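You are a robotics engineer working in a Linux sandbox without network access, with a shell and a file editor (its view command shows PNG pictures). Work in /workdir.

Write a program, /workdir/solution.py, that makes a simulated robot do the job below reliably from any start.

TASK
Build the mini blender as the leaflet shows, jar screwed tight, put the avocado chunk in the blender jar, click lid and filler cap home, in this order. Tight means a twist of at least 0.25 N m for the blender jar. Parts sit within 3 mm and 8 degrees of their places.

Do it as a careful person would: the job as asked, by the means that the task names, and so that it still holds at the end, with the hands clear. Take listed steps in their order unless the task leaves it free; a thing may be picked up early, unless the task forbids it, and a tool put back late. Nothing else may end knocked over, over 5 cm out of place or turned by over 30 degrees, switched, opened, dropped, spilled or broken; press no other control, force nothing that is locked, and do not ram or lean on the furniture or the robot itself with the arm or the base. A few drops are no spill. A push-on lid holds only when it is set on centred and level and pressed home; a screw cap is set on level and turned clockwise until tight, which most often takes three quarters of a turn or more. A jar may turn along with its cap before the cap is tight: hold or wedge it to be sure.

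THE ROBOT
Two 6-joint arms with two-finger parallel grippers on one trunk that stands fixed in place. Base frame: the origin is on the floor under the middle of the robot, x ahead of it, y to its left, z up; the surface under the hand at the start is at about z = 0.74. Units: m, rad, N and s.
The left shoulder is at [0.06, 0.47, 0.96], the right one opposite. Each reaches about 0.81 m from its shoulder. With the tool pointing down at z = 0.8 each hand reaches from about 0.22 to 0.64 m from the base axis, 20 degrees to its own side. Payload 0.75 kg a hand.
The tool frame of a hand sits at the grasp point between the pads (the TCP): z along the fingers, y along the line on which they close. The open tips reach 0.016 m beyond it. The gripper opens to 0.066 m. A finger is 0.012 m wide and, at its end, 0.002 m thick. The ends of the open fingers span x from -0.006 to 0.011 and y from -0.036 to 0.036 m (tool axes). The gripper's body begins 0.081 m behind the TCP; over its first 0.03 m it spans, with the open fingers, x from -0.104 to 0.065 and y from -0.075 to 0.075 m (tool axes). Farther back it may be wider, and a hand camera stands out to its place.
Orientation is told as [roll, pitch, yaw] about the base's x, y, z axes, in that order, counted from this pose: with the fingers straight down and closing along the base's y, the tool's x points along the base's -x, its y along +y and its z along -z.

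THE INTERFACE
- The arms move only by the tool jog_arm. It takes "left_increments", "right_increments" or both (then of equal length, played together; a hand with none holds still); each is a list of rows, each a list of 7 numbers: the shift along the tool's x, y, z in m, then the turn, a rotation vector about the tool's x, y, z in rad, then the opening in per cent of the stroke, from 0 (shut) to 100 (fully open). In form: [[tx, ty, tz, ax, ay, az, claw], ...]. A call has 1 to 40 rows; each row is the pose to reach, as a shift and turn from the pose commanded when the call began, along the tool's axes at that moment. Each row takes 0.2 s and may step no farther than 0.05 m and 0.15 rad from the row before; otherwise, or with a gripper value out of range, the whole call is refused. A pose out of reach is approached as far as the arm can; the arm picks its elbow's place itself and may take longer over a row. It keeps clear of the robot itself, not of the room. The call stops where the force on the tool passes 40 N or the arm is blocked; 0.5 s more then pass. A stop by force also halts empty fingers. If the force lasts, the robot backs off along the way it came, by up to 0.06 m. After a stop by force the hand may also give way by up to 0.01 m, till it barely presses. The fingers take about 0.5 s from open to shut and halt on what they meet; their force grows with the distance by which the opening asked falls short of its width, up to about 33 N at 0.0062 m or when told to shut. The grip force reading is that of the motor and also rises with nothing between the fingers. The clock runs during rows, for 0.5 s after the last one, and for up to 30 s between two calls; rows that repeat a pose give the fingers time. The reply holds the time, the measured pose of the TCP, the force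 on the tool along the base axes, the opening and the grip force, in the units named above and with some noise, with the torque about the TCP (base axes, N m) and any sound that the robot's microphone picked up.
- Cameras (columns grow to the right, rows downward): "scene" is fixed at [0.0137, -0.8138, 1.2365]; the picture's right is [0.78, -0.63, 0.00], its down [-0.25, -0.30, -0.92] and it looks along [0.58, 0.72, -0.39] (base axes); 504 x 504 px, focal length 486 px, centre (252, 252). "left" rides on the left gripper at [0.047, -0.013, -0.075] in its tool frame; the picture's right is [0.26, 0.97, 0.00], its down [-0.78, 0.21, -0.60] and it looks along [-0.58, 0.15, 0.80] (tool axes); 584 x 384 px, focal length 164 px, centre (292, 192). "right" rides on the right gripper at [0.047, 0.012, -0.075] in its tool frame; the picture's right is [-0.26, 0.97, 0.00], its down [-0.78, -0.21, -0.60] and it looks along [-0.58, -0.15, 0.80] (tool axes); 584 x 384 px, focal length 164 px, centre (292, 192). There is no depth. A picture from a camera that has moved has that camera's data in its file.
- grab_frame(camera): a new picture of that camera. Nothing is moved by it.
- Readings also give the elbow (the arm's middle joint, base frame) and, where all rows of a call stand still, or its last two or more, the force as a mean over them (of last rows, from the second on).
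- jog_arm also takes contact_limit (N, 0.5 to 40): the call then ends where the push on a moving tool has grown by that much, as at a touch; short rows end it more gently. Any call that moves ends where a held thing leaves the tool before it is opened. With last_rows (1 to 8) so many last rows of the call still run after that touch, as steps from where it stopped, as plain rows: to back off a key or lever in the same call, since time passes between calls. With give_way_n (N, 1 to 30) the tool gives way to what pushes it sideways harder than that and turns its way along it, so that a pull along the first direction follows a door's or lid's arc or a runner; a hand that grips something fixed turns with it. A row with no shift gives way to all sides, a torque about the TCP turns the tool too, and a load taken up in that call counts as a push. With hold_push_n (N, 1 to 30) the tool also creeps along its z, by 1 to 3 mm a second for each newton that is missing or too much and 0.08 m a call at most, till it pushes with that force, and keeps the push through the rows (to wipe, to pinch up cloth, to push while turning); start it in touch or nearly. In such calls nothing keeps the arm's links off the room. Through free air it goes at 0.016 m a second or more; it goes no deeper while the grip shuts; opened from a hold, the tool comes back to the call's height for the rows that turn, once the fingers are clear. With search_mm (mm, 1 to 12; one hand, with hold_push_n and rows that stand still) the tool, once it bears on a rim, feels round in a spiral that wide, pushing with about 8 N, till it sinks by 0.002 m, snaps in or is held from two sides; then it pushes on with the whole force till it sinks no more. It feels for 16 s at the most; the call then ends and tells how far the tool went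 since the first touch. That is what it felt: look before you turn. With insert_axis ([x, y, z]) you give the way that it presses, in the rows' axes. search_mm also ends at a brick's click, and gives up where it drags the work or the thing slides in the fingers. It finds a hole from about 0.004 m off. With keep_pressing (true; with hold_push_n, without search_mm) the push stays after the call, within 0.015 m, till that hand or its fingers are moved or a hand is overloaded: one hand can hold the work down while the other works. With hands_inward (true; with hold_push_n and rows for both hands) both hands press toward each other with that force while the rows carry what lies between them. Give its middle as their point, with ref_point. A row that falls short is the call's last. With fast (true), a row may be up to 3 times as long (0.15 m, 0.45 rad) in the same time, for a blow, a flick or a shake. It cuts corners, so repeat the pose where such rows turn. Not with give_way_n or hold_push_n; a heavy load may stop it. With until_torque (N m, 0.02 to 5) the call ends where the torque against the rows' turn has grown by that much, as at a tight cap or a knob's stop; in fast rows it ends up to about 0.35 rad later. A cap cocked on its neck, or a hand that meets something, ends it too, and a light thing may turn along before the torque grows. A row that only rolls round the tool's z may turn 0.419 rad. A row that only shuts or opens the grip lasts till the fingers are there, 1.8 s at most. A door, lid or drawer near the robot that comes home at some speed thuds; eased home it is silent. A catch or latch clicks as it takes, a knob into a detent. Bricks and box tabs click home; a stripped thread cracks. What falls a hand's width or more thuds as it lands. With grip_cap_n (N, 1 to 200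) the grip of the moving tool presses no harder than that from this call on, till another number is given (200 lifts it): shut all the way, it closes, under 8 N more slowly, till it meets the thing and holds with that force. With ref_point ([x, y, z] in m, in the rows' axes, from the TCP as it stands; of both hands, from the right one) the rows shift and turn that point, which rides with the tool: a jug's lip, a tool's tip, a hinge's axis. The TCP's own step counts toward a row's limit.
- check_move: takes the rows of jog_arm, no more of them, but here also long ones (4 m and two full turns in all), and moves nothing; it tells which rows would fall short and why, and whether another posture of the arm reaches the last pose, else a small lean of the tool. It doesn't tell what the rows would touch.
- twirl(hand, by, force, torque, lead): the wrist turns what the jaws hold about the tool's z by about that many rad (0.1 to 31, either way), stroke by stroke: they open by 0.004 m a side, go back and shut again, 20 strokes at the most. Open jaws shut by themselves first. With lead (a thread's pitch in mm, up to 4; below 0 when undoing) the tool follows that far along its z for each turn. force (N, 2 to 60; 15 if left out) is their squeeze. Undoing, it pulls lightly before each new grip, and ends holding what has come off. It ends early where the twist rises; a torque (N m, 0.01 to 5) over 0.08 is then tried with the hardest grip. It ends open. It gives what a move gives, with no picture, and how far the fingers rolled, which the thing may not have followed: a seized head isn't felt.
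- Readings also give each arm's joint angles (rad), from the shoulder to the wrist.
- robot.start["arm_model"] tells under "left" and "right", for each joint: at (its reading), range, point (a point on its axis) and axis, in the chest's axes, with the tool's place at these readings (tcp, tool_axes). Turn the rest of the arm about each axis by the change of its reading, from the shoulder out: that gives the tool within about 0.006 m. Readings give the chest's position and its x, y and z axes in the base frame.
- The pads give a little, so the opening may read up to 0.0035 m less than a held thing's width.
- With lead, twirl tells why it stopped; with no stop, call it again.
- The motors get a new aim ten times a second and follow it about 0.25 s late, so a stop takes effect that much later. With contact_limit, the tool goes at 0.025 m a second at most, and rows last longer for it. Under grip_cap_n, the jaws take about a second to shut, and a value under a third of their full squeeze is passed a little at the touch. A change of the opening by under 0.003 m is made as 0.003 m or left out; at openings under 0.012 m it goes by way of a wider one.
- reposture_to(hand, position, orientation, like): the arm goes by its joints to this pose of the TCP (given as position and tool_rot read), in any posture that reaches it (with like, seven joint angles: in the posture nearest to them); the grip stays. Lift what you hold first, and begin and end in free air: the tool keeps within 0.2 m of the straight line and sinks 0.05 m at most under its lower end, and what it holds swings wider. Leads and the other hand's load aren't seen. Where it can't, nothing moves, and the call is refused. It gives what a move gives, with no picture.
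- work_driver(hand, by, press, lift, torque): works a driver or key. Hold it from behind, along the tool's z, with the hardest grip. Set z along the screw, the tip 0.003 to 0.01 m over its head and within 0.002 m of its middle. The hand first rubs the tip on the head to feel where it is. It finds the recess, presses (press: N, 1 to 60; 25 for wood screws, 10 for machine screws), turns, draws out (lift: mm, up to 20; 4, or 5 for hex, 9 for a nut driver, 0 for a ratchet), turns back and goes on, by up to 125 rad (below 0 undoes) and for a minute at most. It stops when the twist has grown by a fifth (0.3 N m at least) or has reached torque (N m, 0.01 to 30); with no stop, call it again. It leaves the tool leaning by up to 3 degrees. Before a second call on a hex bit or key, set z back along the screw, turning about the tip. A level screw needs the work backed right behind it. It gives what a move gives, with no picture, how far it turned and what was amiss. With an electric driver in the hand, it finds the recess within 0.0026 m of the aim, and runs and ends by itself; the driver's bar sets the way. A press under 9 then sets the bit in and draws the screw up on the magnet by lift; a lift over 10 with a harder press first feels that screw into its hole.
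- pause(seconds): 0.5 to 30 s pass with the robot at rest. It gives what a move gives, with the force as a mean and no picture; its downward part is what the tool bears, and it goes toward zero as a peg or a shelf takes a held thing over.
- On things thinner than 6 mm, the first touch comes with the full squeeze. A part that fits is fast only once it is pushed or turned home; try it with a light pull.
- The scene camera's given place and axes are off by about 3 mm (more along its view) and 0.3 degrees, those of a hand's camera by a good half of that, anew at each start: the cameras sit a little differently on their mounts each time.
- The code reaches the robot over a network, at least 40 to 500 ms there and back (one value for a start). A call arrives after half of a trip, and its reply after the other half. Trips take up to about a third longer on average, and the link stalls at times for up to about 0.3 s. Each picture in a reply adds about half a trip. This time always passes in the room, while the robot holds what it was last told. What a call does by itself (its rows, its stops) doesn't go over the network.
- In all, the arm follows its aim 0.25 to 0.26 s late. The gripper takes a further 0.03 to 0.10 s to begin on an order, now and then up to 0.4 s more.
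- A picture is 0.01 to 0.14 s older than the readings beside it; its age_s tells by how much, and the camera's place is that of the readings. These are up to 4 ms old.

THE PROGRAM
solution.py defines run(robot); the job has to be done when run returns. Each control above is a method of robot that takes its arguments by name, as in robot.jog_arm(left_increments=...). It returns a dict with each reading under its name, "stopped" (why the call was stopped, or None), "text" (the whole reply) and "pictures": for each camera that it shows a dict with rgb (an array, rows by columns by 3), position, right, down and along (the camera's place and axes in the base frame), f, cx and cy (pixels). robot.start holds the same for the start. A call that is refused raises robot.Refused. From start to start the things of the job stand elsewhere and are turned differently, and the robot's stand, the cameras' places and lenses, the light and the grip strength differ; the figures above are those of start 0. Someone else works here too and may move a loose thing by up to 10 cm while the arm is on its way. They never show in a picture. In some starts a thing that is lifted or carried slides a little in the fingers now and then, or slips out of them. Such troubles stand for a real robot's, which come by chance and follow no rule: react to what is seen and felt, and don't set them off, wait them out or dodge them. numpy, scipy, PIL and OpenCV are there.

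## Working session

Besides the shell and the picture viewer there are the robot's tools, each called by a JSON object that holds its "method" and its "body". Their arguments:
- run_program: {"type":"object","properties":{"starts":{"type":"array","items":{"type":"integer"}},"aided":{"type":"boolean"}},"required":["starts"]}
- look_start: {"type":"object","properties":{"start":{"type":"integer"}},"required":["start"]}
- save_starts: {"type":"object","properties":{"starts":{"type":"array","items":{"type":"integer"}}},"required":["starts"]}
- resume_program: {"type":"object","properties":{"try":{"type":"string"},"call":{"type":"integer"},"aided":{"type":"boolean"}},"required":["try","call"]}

Start 0 reads:
time_s: 0.0
left_position: [0.3413, 0.0872, 1.0029]
left_tool_rot: [0.014, 0.009, -0.005]
left_wrist_force: [-0.4, -0.5, 0.0]
left_torque: [0.02, 0.01, -0.02]
left_gripper_width: 0.066
left_finger_force: 0.1
left_joint angles: [0.937, 0.428, 0.0, 1.162, 0.0, 1.569, 0.932]
left_elbow: [0.1659, 0.326, 1.208]
right_position: [0.3647, -0.2023, 1.0329]
right_tool_rot: [-0.011, 0.012, 0.005]
right_wrist_force: [-0.3, 0.9, 0.6]
right_torque: [0.05, -0.01, 0.02]
right_gripper_width: 0.066
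right_finger_force: 0.1
right_joint angles: [0.721, 0.169, 0.0, 1.445, 0.0, 1.545, 0.716]
right_elbow: [0.1418, -0.3978, 1.2459]
chest position: [-0.0002, 0.0, 0.9599]
chest axes: [[1.0, 0.0, 0.0], [0.0, 1.0, 0.0], [0.0, 0.0, 1.0]]
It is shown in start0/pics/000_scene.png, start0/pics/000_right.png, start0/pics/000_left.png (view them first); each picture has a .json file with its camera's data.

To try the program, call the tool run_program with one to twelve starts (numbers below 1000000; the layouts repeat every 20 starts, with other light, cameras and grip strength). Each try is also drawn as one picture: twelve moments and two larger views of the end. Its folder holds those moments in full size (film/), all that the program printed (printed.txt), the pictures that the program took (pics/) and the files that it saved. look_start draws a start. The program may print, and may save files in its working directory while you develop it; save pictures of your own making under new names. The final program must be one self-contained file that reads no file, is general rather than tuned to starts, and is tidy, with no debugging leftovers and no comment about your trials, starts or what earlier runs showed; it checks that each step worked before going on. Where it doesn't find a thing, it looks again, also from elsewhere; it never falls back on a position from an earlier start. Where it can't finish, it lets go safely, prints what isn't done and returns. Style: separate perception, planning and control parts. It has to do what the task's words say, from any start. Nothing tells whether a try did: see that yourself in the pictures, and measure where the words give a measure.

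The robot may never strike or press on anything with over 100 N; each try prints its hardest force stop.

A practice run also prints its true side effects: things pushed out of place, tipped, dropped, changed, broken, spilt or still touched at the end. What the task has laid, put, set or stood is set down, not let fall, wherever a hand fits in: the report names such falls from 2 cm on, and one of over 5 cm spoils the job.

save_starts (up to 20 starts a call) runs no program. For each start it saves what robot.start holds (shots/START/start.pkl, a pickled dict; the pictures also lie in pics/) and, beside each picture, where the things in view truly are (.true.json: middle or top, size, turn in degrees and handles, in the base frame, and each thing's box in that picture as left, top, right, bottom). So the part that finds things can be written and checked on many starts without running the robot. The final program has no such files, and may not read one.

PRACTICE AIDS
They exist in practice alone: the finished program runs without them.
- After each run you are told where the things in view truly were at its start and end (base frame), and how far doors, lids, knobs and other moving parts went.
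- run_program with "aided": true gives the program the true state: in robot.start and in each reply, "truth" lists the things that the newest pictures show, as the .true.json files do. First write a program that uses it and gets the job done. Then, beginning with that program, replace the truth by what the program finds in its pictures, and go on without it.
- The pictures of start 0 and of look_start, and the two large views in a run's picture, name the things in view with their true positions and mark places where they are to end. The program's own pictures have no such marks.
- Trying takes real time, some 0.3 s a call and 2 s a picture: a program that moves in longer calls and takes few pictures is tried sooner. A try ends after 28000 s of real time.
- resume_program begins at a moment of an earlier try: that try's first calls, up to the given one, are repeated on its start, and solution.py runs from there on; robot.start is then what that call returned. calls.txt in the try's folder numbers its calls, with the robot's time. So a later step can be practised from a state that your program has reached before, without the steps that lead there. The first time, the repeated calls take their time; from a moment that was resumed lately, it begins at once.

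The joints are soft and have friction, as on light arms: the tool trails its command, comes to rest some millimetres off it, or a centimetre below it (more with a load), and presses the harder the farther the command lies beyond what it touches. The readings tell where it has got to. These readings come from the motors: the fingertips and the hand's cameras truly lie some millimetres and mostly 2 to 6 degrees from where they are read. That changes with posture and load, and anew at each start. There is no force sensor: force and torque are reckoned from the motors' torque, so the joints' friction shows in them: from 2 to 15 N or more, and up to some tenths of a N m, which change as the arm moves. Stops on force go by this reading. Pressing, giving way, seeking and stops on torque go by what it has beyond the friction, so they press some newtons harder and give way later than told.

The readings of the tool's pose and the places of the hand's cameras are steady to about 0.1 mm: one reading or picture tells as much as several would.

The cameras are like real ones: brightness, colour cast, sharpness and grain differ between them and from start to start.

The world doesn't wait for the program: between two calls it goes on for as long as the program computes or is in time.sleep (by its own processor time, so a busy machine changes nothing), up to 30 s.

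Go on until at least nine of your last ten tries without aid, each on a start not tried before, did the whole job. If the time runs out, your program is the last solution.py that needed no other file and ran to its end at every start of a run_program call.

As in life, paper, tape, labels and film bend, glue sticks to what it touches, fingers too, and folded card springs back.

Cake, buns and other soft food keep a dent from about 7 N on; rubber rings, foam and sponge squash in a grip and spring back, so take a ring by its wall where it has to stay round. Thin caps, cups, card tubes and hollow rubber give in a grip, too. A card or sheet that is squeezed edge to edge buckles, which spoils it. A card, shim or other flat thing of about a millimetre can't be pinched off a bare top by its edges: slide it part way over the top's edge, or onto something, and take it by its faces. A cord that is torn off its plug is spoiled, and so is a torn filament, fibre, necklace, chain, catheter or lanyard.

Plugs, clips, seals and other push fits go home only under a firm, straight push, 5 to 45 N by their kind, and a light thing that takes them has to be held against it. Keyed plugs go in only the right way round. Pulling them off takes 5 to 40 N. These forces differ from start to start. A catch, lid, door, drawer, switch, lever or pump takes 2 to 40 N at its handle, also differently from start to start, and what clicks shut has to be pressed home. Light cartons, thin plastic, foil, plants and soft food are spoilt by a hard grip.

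```bash
cd /workdir; ls -laR . | head -60; nproc; free -g; python3 -c "import numpy, scipy, cv2, PIL; print(numpy.__version__, scipy.__version__, cv2.__version__, PIL.__version__)"; python3 --version
```

```text
.:
total 16
drwxr-xr-x  4 agent agent 4096 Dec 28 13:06 .
drwxr-xr-x 22 root  root  4096 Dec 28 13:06 ..
drwxr-xr-x  2 agent agent 4096 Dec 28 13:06 pics
drwxr-xr-x  3 agent agent 4096 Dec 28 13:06 start0

./pics:
total 8
drwxr-xr-x 2 agent agent 4096 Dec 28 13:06 .
drwxr-xr-x 4 agent agent 4096 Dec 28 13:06 ..

./start0:
total 12
drwxr-xr-x 3 agent agent 4096 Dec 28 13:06 .
drwxr-xr-x 4 agent agent 4096 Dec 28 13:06 ..
drwxr-xr-x 2 agent agent 4096 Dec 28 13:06 pics

./start0/pics:
total 980
drwxr-xr-x 2 agent agent   4096 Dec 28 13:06 .
drwxr-xr-x 3 agent agent   4096 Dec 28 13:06 ..
-rw-r--r-- 1 agent agent    198 Jan  1  1970 000_left.json
-rw-r--r-- 1 agent agent 287120 Jan  1  1970 000_left.png
-rw-r--r-- 1 agent agent    196 Jan  1  1970 000_right.json
-rw-r--r-- 1 agent agent 322195 Jan  1  1970 000_right.png
-rw-r--r-- 1 agent agent    197 Jan  1  1970 000_scene.json
-rw-r--r-- 1 agent agent 368095 Jan  1  1970 000_scene.png
2
               total        used        free      shared  buff/cache   available
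Mem:               3           0           3           0           0           3
Swap:              0           0           0
2.3.5 1.16.1 4.12.0 12.3.0
Python 3.13.15
```

View /workdir/start0/pics/000_scene.png

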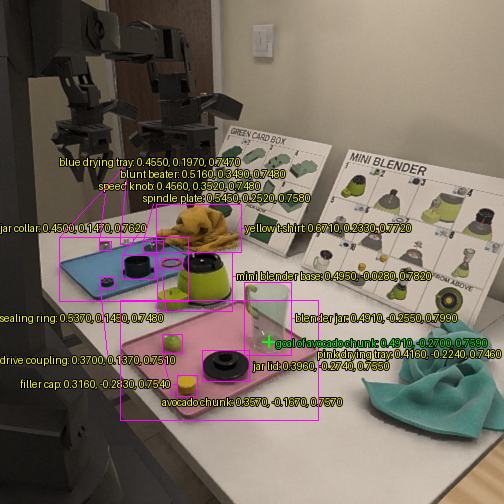

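View /workdir/start0/pics/000_right.png

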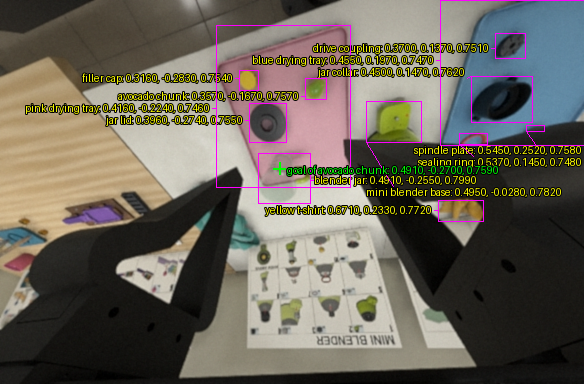

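View /workdir/start0/pics/000_left.png

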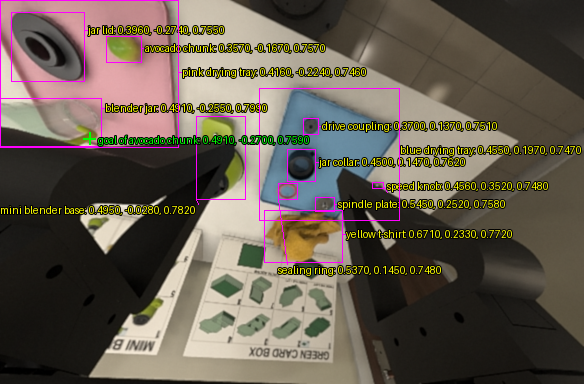

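{"method": "save_starts", "body": {"starts": [0,1,2,3,4,5,6,7,8,9,10,11,12,13,14,15,16,17,18,19]}}

```text
shots/0: start.pkl, pics/000_scene.true.json, pics/000_right.true.json, pics/000_left.true.json
shots/1: start.pkl, pics/000_scene.true.json, pics/000_right.true.json, pics/000_left.true.json
shots/2: start.pkl, pics/000_scene.true.json, pics/000_right.true.json, pics/000_left.true.json
shots/3: start.pkl, pics/000_scene.true.json, pics/000_right.true.json, pics/000_left.true.json
shots/4: start.pkl, pics/000_scene.true.json, pics/000_right.true.json, pics/000_left.true.json
shots/5: start.pkl, pics/000_scene.true.json, pics/000_right.true.json, pics/000_left.true.json
shots/6: start.pkl, pics/000_scene.true.json, pics/000_right.true.json, pics/000_left.true.json
shots/7: start.pkl, pics/000_scene.true.json, pics/000_right.true.json, pics/000_left.true.json
shots/8: start.pkl, pics/000_scene.true.json, pics/000_right.true.json, pics/000_left.true.json
shots/9: start.pkl, pics/000_scene.true.json, pics/000_right.true.json, pics/000_left.true.json
shots/10: start.pkl, pics/000_scene.true.json, pics/000_right.true.json, pics/000_left.true.json
shots/11: start.pkl, pics/000_scene.true.json, pics/000_right.true.json, pics/000_left.true.json
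shots/12: start.pkl, pics/000_scene.true.json, pics/000_right.true.json, pics/000_left.true.json
shots/13: start.pkl, pics/000_scene.true.json, pics/000_right.true.json, pics/000_left.true.json
shots/14: start.pkl, pics/000_scene.true.json, pics/000_right.true.json, pics/000_left.true.json
shots/15: start.pkl, pics/000_scene.true.json, pics/000_right.true.json, pics/000_left.true.json
shots/16: start.pkl, pics/000_scene.true.json, pics/000_right.true.json, pics/000_left.true.json
shots/17: start.pkl, pics/000_scene.true.json, pics/000_right.true.json, pics/000_left.true.json
shots/18: start.pkl, pics/000_scene.true.json, pics/000_right.true.json, pics/000_left.true.json
shots/19: start.pkl, pics/000_scene.true.json, pics/000_right.true.json, pics/000_left.true.json
```

```bash
cd /workdir; cat start0/pics/*.json; ls -R shots | head -40
```

```text
{"position": [0.2948, 0.0734, 1.0789], "right": [-0.2515, 0.9677, 0.0161], "down": [0.7828, 0.1937, 0.5915], "along": [0.5692, 0.1614, -0.8062], "f": 163.8, "cx": 292.0, "cy": 192.0, "age_s": 0.115}{"position": [0.3199, -0.189, 1.1098], "right": [0.2512, 0.9679, -0.0141], "down": [0.7841, -0.195, 0.5892], "along": [0.5675, -0.159, -0.8078], "f": 163.8, "cx": 292.0, "cy": 192.0, "age_s": 0.1}{"position": [0.0137, -0.8138, 1.2365], "right": [0.7773, -0.6292, 0.0], "down": [-0.2461, -0.304, -0.9203], "along": [0.579, 0.7154, -0.3911], "f": 485.7, "cx": 252.0, "cy": 252.0, "age_s": 0.104}shots:
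0
1
10
11
12
13
14
15
16
17
18
19
2
3
4
5
6
7
8
9

shots/0:
pics
start.pkl

shots/0/pics:
000_left.json
000_left.png
000_left.true.json
000_right.json
000_right.png
000_right.true.json
000_scene.json
000_scene.png
000_scene.true.json

shots/1:
pics
start.pkl
```

```bash
cd /workdir; cat shots/0/pics/000_scene.true.json; echo; python3 -c "
import pickle
d=pickle.load(open('shots/0/start.pkl','rb'))
for k,v in d.items():
    if k=='pictures':
        for c,p in v.items(): print(c,{kk:(vv.shape if kk=='rgb' else vv) for kk,vv in p.items()})
    else: print(k,':',v)
"
python3 -c "
from PIL import Image
im=Image.open('shots/0/pics/000_scene.png'); im.resize((1512,1512),Image.LANCZOS).save('/tmp/a.png')
im.crop((290,130,504,340)).resize((1284,1260),Image.BICUBIC).save('/tmp/b.png')
"
```

```text
{"time_s": 0.0, "things": [{"name": "jar collar", "centre": [0.45, 0.147, 0.762], "size": [0.074, 0.059, 0.035], "yaw": -30.0, "tilt": 0, "foot_top_z": [0.744, 0.78], "box": [122, 255, 155, 279]}, {"name": "spindle plate", "centre": [0.545, 0.252, 0.758], "size": [0.05, 0.05, 0.026], "yaw": -70.0, "tilt": 0, "foot_top_z": [0.745, 0.772], "box": [143, 240, 163, 252]}, {"name": "sealing ring", "centre": [0.537, 0.145, 0.748], "size": [0.05, 0.05, 0.005], "yaw": -90.0, "tilt": 0, "foot_top_z": [0.745, 0.75], "box": [161, 258, 182, 268]}, {"name": "drive coupling", "centre": [0.37, 0.137, 0.751], "size": [0.028, 0.027, 0.014], "yaw": -90.0, "tilt": 0, "foot_top_z": [0.744, 0.758], "box": [100, 277, 114, 288]}, {"name": "speed knob", "centre": [0.456, 0.352, 0.748], "size": [0.03, 0.03, 0.016], "yaw": -93.0, "tilt": 0, "foot_top_z": [0.74, 0.756], "box": [99, 241, 111, 250]}, {"name": "blunt beater", "centre": [0.516, 0.349, 0.748], "size": [0.035, 0.035, 0.016], "yaw": -112.0, "tilt": 0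, "foot_top_z": [0.74, 0.756], "box": [120, 237, 133, 244]}, {"name": "blender jar", "centre": [0.491, -0.255, 0.799], "size": [0.104, 0.072, 0.11], "yaw": -91.0, "tilt": 0, "foot_top_z": [0.744, 0.854], "box": [244, 282, 291, 355]}, {"name": "avocado chunk", "centre": [0.357, -0.167, 0.757], "size": [0.038, 0.03, 0.027], "yaw": 114.0, "tilt": 0, "foot_top_z": [0.744, 0.771], "box": [162, 334, 182, 353]}, {"name": "blender jar", "top": [0.491, -0.27, 0.759], "size": [0.048, 0.048], "yaw": 89.0}, {"name": "jar lid", "centre": [0.396, -0.274, 0.755], "size": [0.077, 0.077, 0.023], "yaw": -91.0, "tilt": 0, "foot_top_z": [0.744, 0.767], "box": [202, 350, 249, 381]}, {"name": "filler cap", "centre": [0.316, -0.283, 0.754], "size": [0.03, 0.03, 0.02], "yaw": -91.0, "tilt": 0, "foot_top_z": [0.744, 0.764], "box": [177, 375, 197, 396]}, {"name": "pink drying tray", "centre": [0.416, -0.224, 0.746], "size": [0.23, 0.27, 0.012], "yaw": -91.0, "tilt": 0, "foot_top_z": [0.74, 0.752], "box": [120, 300, 318, 420]}, {"name": "blue drying tray", "centre": [0.455, 0.197, 0.747], "size": [0.23, 0.27, 0.012], "yaw": -90.0, "tilt": 0, "foot_top_z": [0.74, 0.754], "box": [59, 237, 188, 301]}, {"name": "mini blender base", "centre": [0.495, -0.028, 0.782], "size": [0.12, 0.162, 0.084], "yaw": -90.0, "tilt": 0, "foot_top_z": [0.74, 0.824], "box": [157, 252, 232, 311]}, {"name": "yellow t-shirt", "centre": [0.671, 0.233, 0.772], "corners": [[0.573, 0.277, 0.741], [0.743, 0.133, 0.743], [0.773, 0.182, 0.744], [0.625, 0.351, 0.748]], "top_z": 0.85, "own_corners": [[0.751, 0.237, 0.741], [0.679, 0.229, 0.741], [0.623, 0.331, 0.741], [0.727, 0.156, 0.741]], "lies_open": 0.21, "neck": [0.588, 0.256, 0.746], "box": [156, 204, 241, 252]}]}
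stopped : None
text : time_s: 0.0
left_position: [0.3413, 0.0872, 1.0029]
left_tool_rot: [0.014, 0.009, -0.005]
left_wrist_force: [-0.4, -0.5, 0.0]
left_torque: [0.02, 0.01, -0.02]
left_gripper_width: 0.066
left_finger_force: 0.1
left_joint angles: [0.937, 0.428, 0.0, 1.162, 0.0, 1.569, 0.932]
left_elbow: [0.1659, 0.326, 1.208]
right_position: [0.3647, -0.2023, 1.0329]
right_tool_rot: [-0.011, 0.012, 0.005]
right_wrist_force: [-0.3, 0.9, 0.6]
right_torque: [0.05, -0.01, 0.02]
right_gripper_width: 0.066
right_finger_force: 0.1
right_joint angles: [0.721, 0.169, 0.0, 1.445, 0.0, 1.545, 0.716]
right_elbow: [0.1418, -0.3978, 1.2459]
chest position: [-0.0002, 0.0, 0.9599]
chest axes: [[1.0, 0.0, 0.0], [0.0, 1.0, 0.0], [0.0, 0.0, 1.0]]
time_s : 0.0
left_position : [0.3413, 0.0872, 1.0029]
left_tool_rot : [0.014, 0.009, -0.005]
left_wrist_force : [-0.4, -0.5, 0.0]
left_torque : [0.02, 0.01, -0.02]
left_gripper_width : 0.066
left_finger_force : 0.1
left_joint angles : [0.937, 0.428, 0.0, 1.162, 0.0, 1.569, 0.932]
left_elbow : [0.1659, 0.326, 1.208]
right_position : [0.3647, -0.2023, 1.0329]
right_tool_rot : [-0.011, 0.012, 0.005]
right_wrist_force : [-0.3, 0.9, 0.6]
right_torque : [0.05, -0.01, 0.02]
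right_gripper_width : 0.066
right_finger_force : 0.1
right_joint angles : [0.721, 0.169, 0.0, 1.445, 0.0, 1.545, 0.716]
right_elbow : [0.1418, -0.3978, 1.2459]
chest position : [-0.0002, 0.0, 0.9599]
chest axes : [[1.0, 0.0, 0.0], [0.0, 1.0, 0.0], [0.0, 0.0, 1.0]]
scene {'position': array([ 0.0137, -0.8138,  1.2365]), 'right': array([ 0.7773, -0.6292,  0.    ]), 'down': array([-0.2461, -0.304 , -0.9203]), 'along': array([ 0.579 ,  0.7154, -0.3911]), 'f': 485.7, 'cx': 252.0, 'cy': 252.0, 'age_s': 0.104, 'rgb': (504, 504, 3)}
right {'position': array([ 0.3199, -0.189 ,  1.1098]), 'right': array([ 0.2512,  0.9679, -0.0141]), 'down': array([ 0.7841, -0.195 ,  0.5892]), 'along': array([ 0.5675, -0.159 , -0.8078]), 'f': 163.8, 'cx': 292.0, 'cy': 192.0, 'age_s': 0.1, 'rgb': (384, 584, 3)}
left {'position': array([0.2948, 0.0734, 1.0789]), 'right': array([-0.2515,  0.9677,  0.0161]), 'down': array([0.7828, 0.1937, 0.5915]), 'along': array([ 0.5692,  0.1614, -0.8062]), 'f': 163.8, 'cx': 292.0, 'cy': 192.0, 'age_s': 0.115, 'rgb': (384, 584, 3)}
arm_model : {'left': {'at': [0.93742, 0.42761, 0.0, 1.16169, -0.00017, 1.56992, 0.93218], 'range': [[-3.05433, 3.05433], [-1.81514, 1.22173], [0.0, 0.0], [0.03491, 3.10669], [-3.05433, 3.05433], [-1.8326, 2.19911], [-3.05433, 3.05433]], 'point': [[0.06, 0.47, -0.048], [0.06, 0.47, 0.0], [0.06, 0.47, 0.0], [0.1657, 0.3261, 0.2483], [0.2841, 0.1649, 0.2446], [0.3433, 0.0843, 0.2427], [0.3422, 0.0858, 0.138]], 'axis': [[0.0, 0.0, -1.0], [0.806, 0.5919, 0.0], [0.0, 0.0, 0.0], [0.806, 0.5919, 0.0], [-0.5918, 0.8058, 0.0185], [0.806, 0.5919, 0.0002], [0.0103, -0.0143, 0.9998]], 'slides': [False, False, False, False, False, False, False], 'tcp': [0.3413, 0.0872, 0.043], 'tool_axes': [[-0.9999, 0.0044, 0.0095], [0.0045, 0.9999, 0.0143], [-0.0095, 0.0143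, -0.9999]]}, 'right': {'at': [0.721, 0.1693, 0.0, 1.44443, -0.00017, 1.54444, 0.71524], 'range': [[-3.05433, 3.05433], [-1.81514, 1.22173], [0.0, 0.0], [0.03491, 3.10669], [-3.05433, 3.05433], [-1.8326, 2.19911], [-3.05433, 3.05433]], 'point': [[0.06, -0.47, -0.048], [0.06, -0.47, 0.0], [0.06, -0.47, 0.0], [0.1421, -0.3979, 0.2857], [0.2922, -0.266, 0.2771], [0.3672, -0.2, 0.2728], [0.3659, -0.2012, 0.1681]], 'axis': [[0.0, 0.0, 1.0], [-0.6601, 0.7512, 0.0], [0.0, 0.0, 0.0], [-0.6601, 0.7512, 0.0], [0.7505, 0.6595, -0.0429], [-0.6601, 0.7512, -0.0001], [-0.0123, -0.011, -0.9999]], 'slides': [False, False, False, False, False, False, False], 'tcp': [0.3648, -0.2022, 0.0731], 'tool_axes': [[-0.9999, -0.0049, 0.0115], [-0.005, 0.9999, -0.0109], [-0.0115, -0.011, -0.9999]]}}
```

View /tmp/a.png

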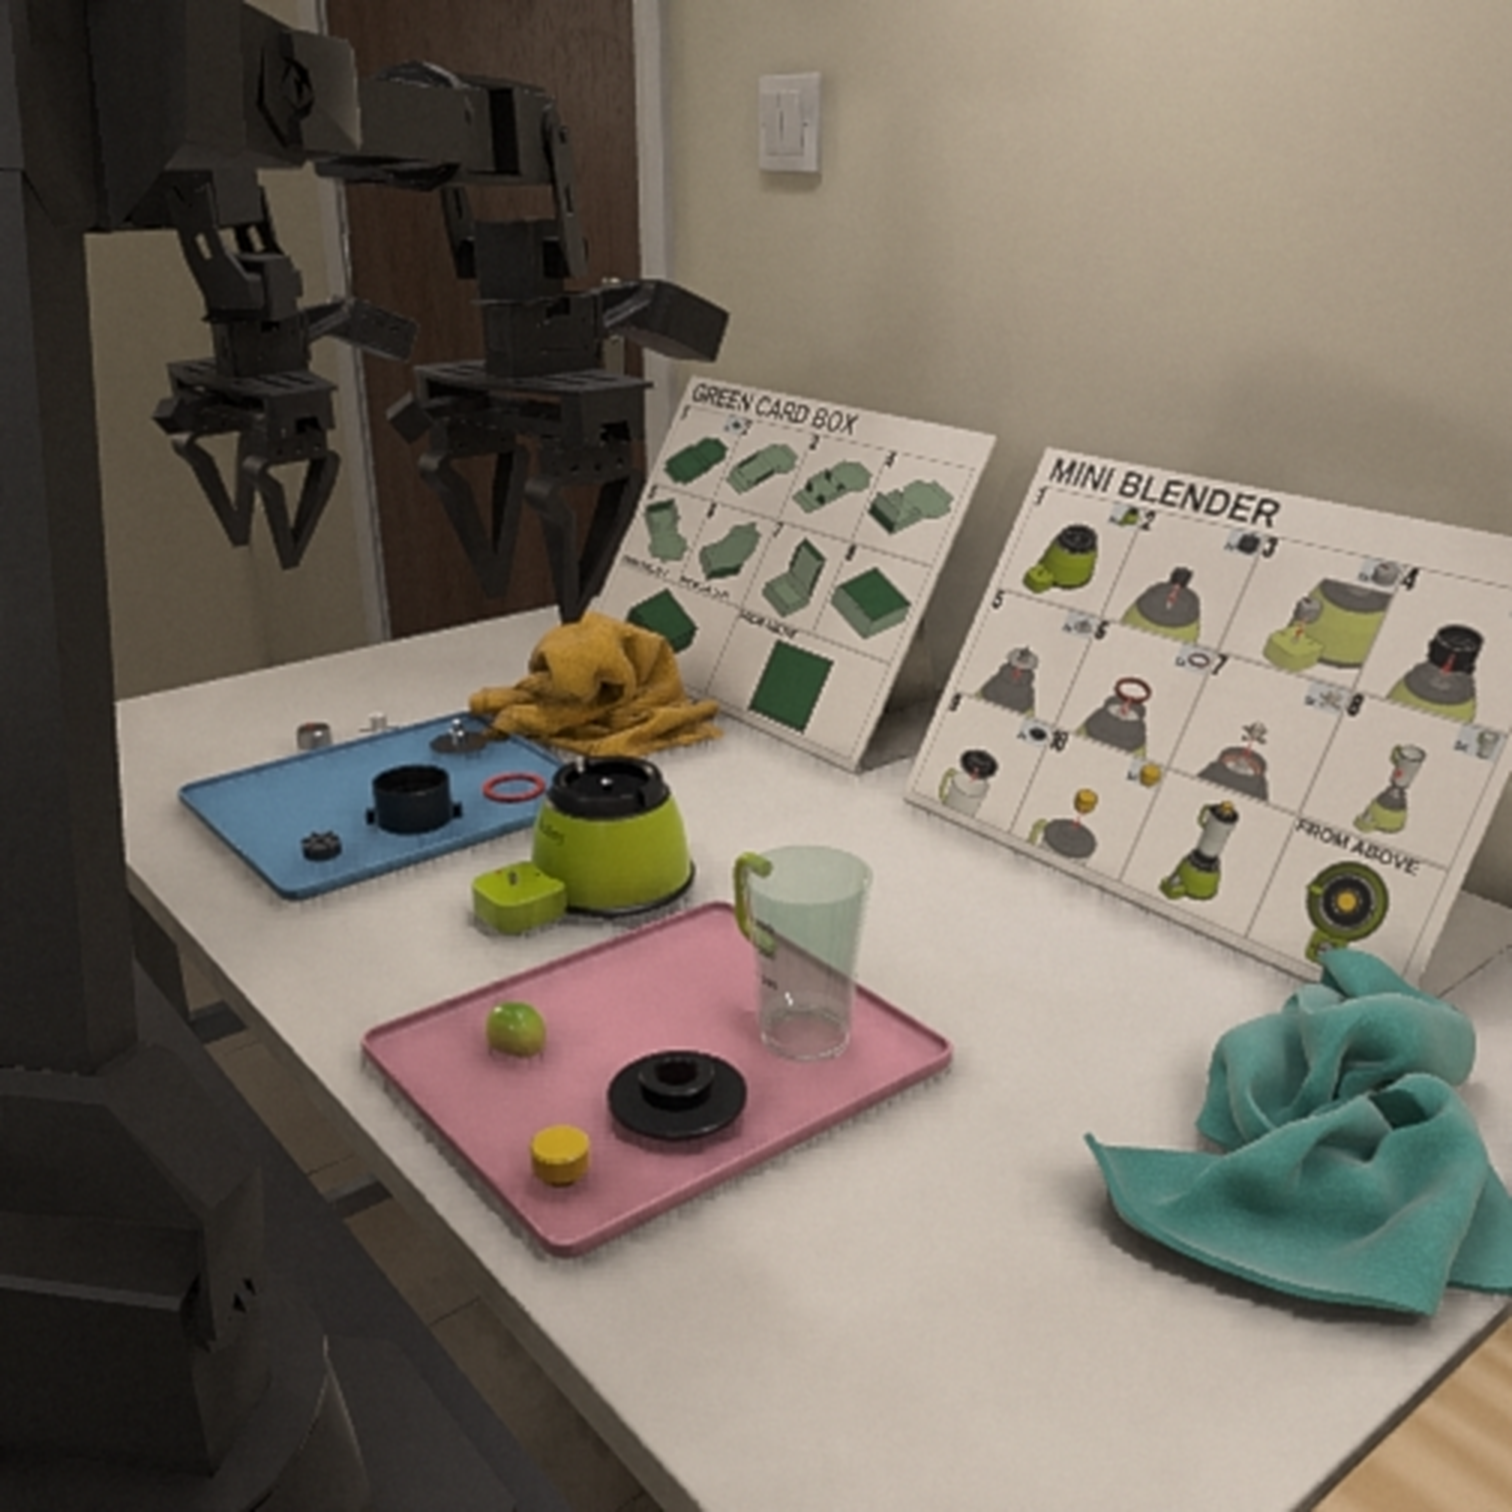

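View /tmp/b.png

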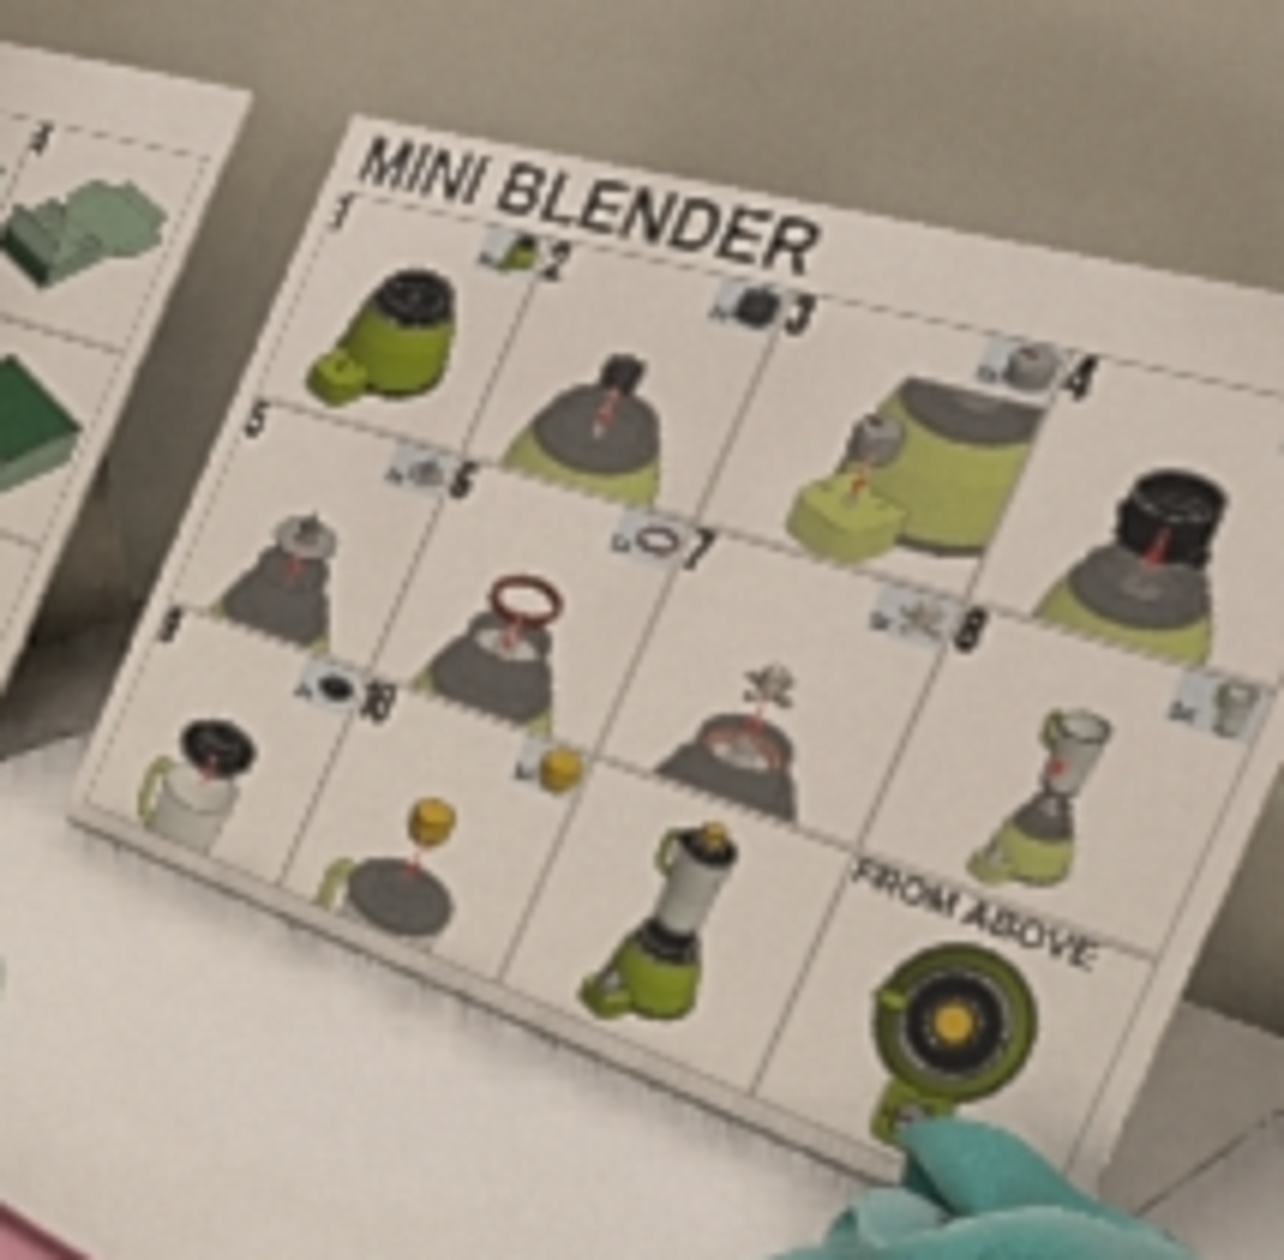

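```bash
cd /workdir; python3 -c "
from PIL import Image
for k in range(0,20,6):
    W=Image.new('RGB',(504*3,504*2))
    for i in range(6):
        if k+i<20: W.paste(Image.open(f'shots/{k+i}/pics/000_scene.png'),((i%3)*504,(i//3)*504))
    W.save(f'/tmp/m{k}.png')
"
python3 - <<'E'
import json
for s in range(20):
    T={}
    for c in ['scene','left','right']:
        for t in json.load(open(f'/workdir/shots/{s}/pics/000_{c}.true.json'))['things']:
            if 'centre' in t and 'size' in t: T[t['name']]=t
    print('---',s, json.load(open(f'/workdir/shots/{s}/pics/000_scene.json'))['position'])
    for n,t in sorted(T.items()):
        print('  ',n,t['centre'],t['size'],t['yaw'],t['tilt'],t['foot_top_z'])
    if s>=4: break
E
```

```text
--- 0 [0.0137, -0.8138, 1.2365]
   avocado chunk [0.357, -0.167, 0.757] [0.038, 0.03, 0.027] 114.0 0 [0.744, 0.771]
   blender jar [0.491, -0.255, 0.799] [0.104, 0.072, 0.11] -91.0 0 [0.744, 0.854]
   blue drying tray [0.455, 0.197, 0.747] [0.23, 0.27, 0.012] -90.0 0 [0.74, 0.754]
   blunt beater [0.516, 0.349, 0.748] [0.035, 0.035, 0.016] -112.0 0 [0.74, 0.756]
   drive coupling [0.37, 0.137, 0.751] [0.028, 0.027, 0.014] -90.0 0 [0.744, 0.758]
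   filler cap [0.316, -0.283, 0.754] [0.03, 0.03, 0.02] -91.0 0 [0.744, 0.764]
   jar collar [0.45, 0.147, 0.762] [0.074, 0.059, 0.035] -30.0 0 [0.744, 0.78]
   jar lid [0.396, -0.274, 0.755] [0.077, 0.077, 0.023] -91.0 0 [0.744, 0.767]
   mini blender base [0.495, -0.028, 0.782] [0.12, 0.162, 0.084] -90.0 0 [0.74, 0.824]
   pink drying tray [0.416, -0.224, 0.746] [0.23, 0.27, 0.012] -91.0 0 [0.74, 0.752]
   sealing ring [0.537, 0.145, 0.748] [0.05, 0.05, 0.005] -90.0 0 [0.745, 0.75]
   speed knob [0.456, 0.352, 0.748] [0.03, 0.03, 0.016] -93.0 0 [0.74, 0.756]
   spindle plate [0.545, 0.252, 0.758] [0.05, 0.05, 0.026] -70.0 0 [0.745, 0.772]
--- 1 [0.0691, -1.1958, 1.2767]
   avocado chunk [0.34, -0.139, 0.757] [0.038, 0.03, 0.027] 113.0 0 [0.744, 0.771]
   blender jar [0.471, -0.231, 0.799] [0.104, 0.072, 0.11] -92.0 0 [0.744, 0.854]
   blue drying tray [0.405, 0.247, 0.747] [0.23, 0.27, 0.012] -90.0 0 [0.74, 0.754]
   blunt beater [0.305, 0.282, 0.752] [0.035, 0.035, 0.016] 125.0 0 [0.744, 0.76]
   drive coupling [0.32, 0.187, 0.751] [0.028, 0.027, 0.014] -90.0 0 [0.744, 0.758]
   filler cap [0.295, -0.254, 0.754] [0.03, 0.03, 0.02] -92.0 0 [0.744, 0.764]
   jar collar [0.4, 0.197, 0.762] [0.074, 0.059, 0.035] -30.0 0 [0.744, 0.78]
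   jar lid [0.375, -0.247, 0.755] [0.077, 0.077, 0.023] -92.0 0 [0.744, 0.767]
   mini blender base [0.445, 0.022, 0.782] [0.12, 0.162, 0.084] -90.0 0 [0.74, 0.824]
   pink drying tray [0.397, -0.198, 0.746] [0.23, 0.27, 0.012] -92.0 0 [0.74, 0.752]
   sealing ring [0.487, 0.195, 0.748] [0.05, 0.05, 0.005] -90.0 0 [0.745, 0.75]
   speed knob [0.459, 0.397, 0.748] [0.03, 0.03, 0.016] -89.0 0 [0.74, 0.756]
   spindle plate [0.495, 0.302, 0.758] [0.05, 0.05, 0.026] -70.0 0 [0.745, 0.772]
--- 2 [0.0396, -1.3286, 1.1566]
   avocado chunk [0.332, -0.224, 0.757] [0.038, 0.03, 0.027] 109.0 0 [0.744, 0.771]
   blender jar [0.457, -0.323, 0.799] [0.104, 0.072, 0.11] -96.0 0 [0.744, 0.854]
   blue drying tray [0.405, 0.147, 0.747] [0.23, 0.27, 0.012] -90.0 0 [0.74, 0.754]
   blunt beater [0.378, 0.223, 0.753] [0.035, 0.035, 0.016] -179.0 0 [0.745, 0.761]
   drive coupling [0.32, 0.087, 0.751] [0.028, 0.027, 0.014] -90.0 0 [0.744, 0.758]
   filler cap [0.28, -0.336, 0.754] [0.03, 0.03, 0.02] -96.0 0 [0.744, 0.764]
   jar collar [0.4, 0.097, 0.762] [0.074, 0.059, 0.035] -30.0 0 [0.744, 0.78]
   jar lid [0.36, -0.334, 0.755] [0.077, 0.077, 0.023] -96.0 0 [0.744, 0.767]
   mini blender base [0.445, -0.078, 0.782] [0.12, 0.162, 0.084] -90.0 0 [0.74, 0.824]
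   pink drying tray [0.385, -0.286, 0.746] [0.23, 0.27, 0.012] -96.0 0 [0.74, 0.752]
   sealing ring [0.487, 0.095, 0.748] [0.05, 0.05, 0.005] -90.0 0 [0.745, 0.75]
   speed knob [0.357, 0.296, 0.748] [0.03, 0.03, 0.016] 0.0 0 [0.74, 0.756]
   spindle plate [0.495, 0.202, 0.758] [0.05, 0.05, 0.026] -70.0 0 [0.745, 0.772]
--- 3 [0.2266, -0.7394, 1.2833]
   avocado chunk [0.365, -0.051, 0.757] [0.038, 0.03, 0.027] 115.0 0 [0.744, 0.771]
   blender jar [0.5, -0.137, 0.799] [0.104, 0.072, 0.11] -90.0 0 [0.744, 0.854]
   blue drying tray [0.455, 0.347, 0.747] [0.23, 0.27, 0.012] -90.0 0 [0.74, 0.754]
   blunt beater [0.406, 0.424, 0.753] [0.035, 0.035, 0.016] 103.0 0 [0.744, 0.761]
   drive coupling [0.37, 0.287, 0.751] [0.028, 0.027, 0.014] -90.0 0 [0.744, 0.758]
   filler cap [0.325, -0.167, 0.754] [0.03, 0.03, 0.02] -90.0 0 [0.744, 0.764]
   jar collar [0.45, 0.297, 0.762] [0.074, 0.059, 0.035] -30.0 0 [0.744, 0.78]
   jar lid [0.405, -0.157, 0.755] [0.077, 0.077, 0.023] -90.0 0 [0.744, 0.767]
   mini blender base [0.495, 0.122, 0.782] [0.12, 0.162, 0.084] -90.0 0 [0.74, 0.824]
   pink drying tray [0.425, -0.107, 0.746] [0.23, 0.27, 0.012] -90.0 0 [0.74, 0.752]
   sealing ring [0.537, 0.295, 0.748] [0.05, 0.05, 0.005] -90.0 0 [0.745, 0.75]
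   speed knob [0.466, 0.494, 0.748] [0.03, 0.03, 0.016] -156.0 0 [0.74, 0.756]
   spindle plate [0.545, 0.402, 0.758] [0.05, 0.05, 0.026] -70.0 0 [0.745, 0.772]
--- 4 [0.1924, -0.945, 1.14]
   avocado chunk [0.317, -0.17, 0.757] [0.038, 0.03, 0.027] 113.0 0 [0.744, 0.771]
   blender jar [0.448, -0.262, 0.799] [0.104, 0.072, 0.11] -92.0 0 [0.744, 0.854]
   blue drying tray [0.405, 0.197, 0.747] [0.23, 0.27, 0.012] -90.0 0 [0.74, 0.754]
   blunt beater [0.322, 0.199, 0.752] [0.035, 0.035, 0.016] -174.0 0 [0.744, 0.76]
   drive coupling [0.32, 0.137, 0.751] [0.028, 0.027, 0.014] -90.0 0 [0.744, 0.758]
   filler cap [0.272, -0.285, 0.754] [0.03, 0.03, 0.02] -92.0 0 [0.744, 0.764]
   jar collar [0.4, 0.147, 0.762] [0.074, 0.059, 0.035] -30.0 0 [0.744, 0.78]
   jar lid [0.352, -0.278, 0.755] [0.077, 0.077, 0.023] -92.0 0 [0.744, 0.767]
   mini blender base [0.445, -0.028, 0.782] [0.12, 0.162, 0.084] -90.0 0 [0.74, 0.824]
   pink drying tray [0.374, -0.229, 0.746] [0.23, 0.27, 0.012] -92.0 0 [0.74, 0.752]
   sealing ring [0.487, 0.145, 0.748] [0.05, 0.05, 0.005] -90.0 0 [0.745, 0.75]
   speed knob [0.406, 0.264, 0.753] [0.03, 0.03, 0.016] -17.0 0 [0.745, 0.761]
   spindle plate [0.495, 0.252, 0.758] [0.05, 0.05, 0.026] -70.0 0 [0.745, 0.772]
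```

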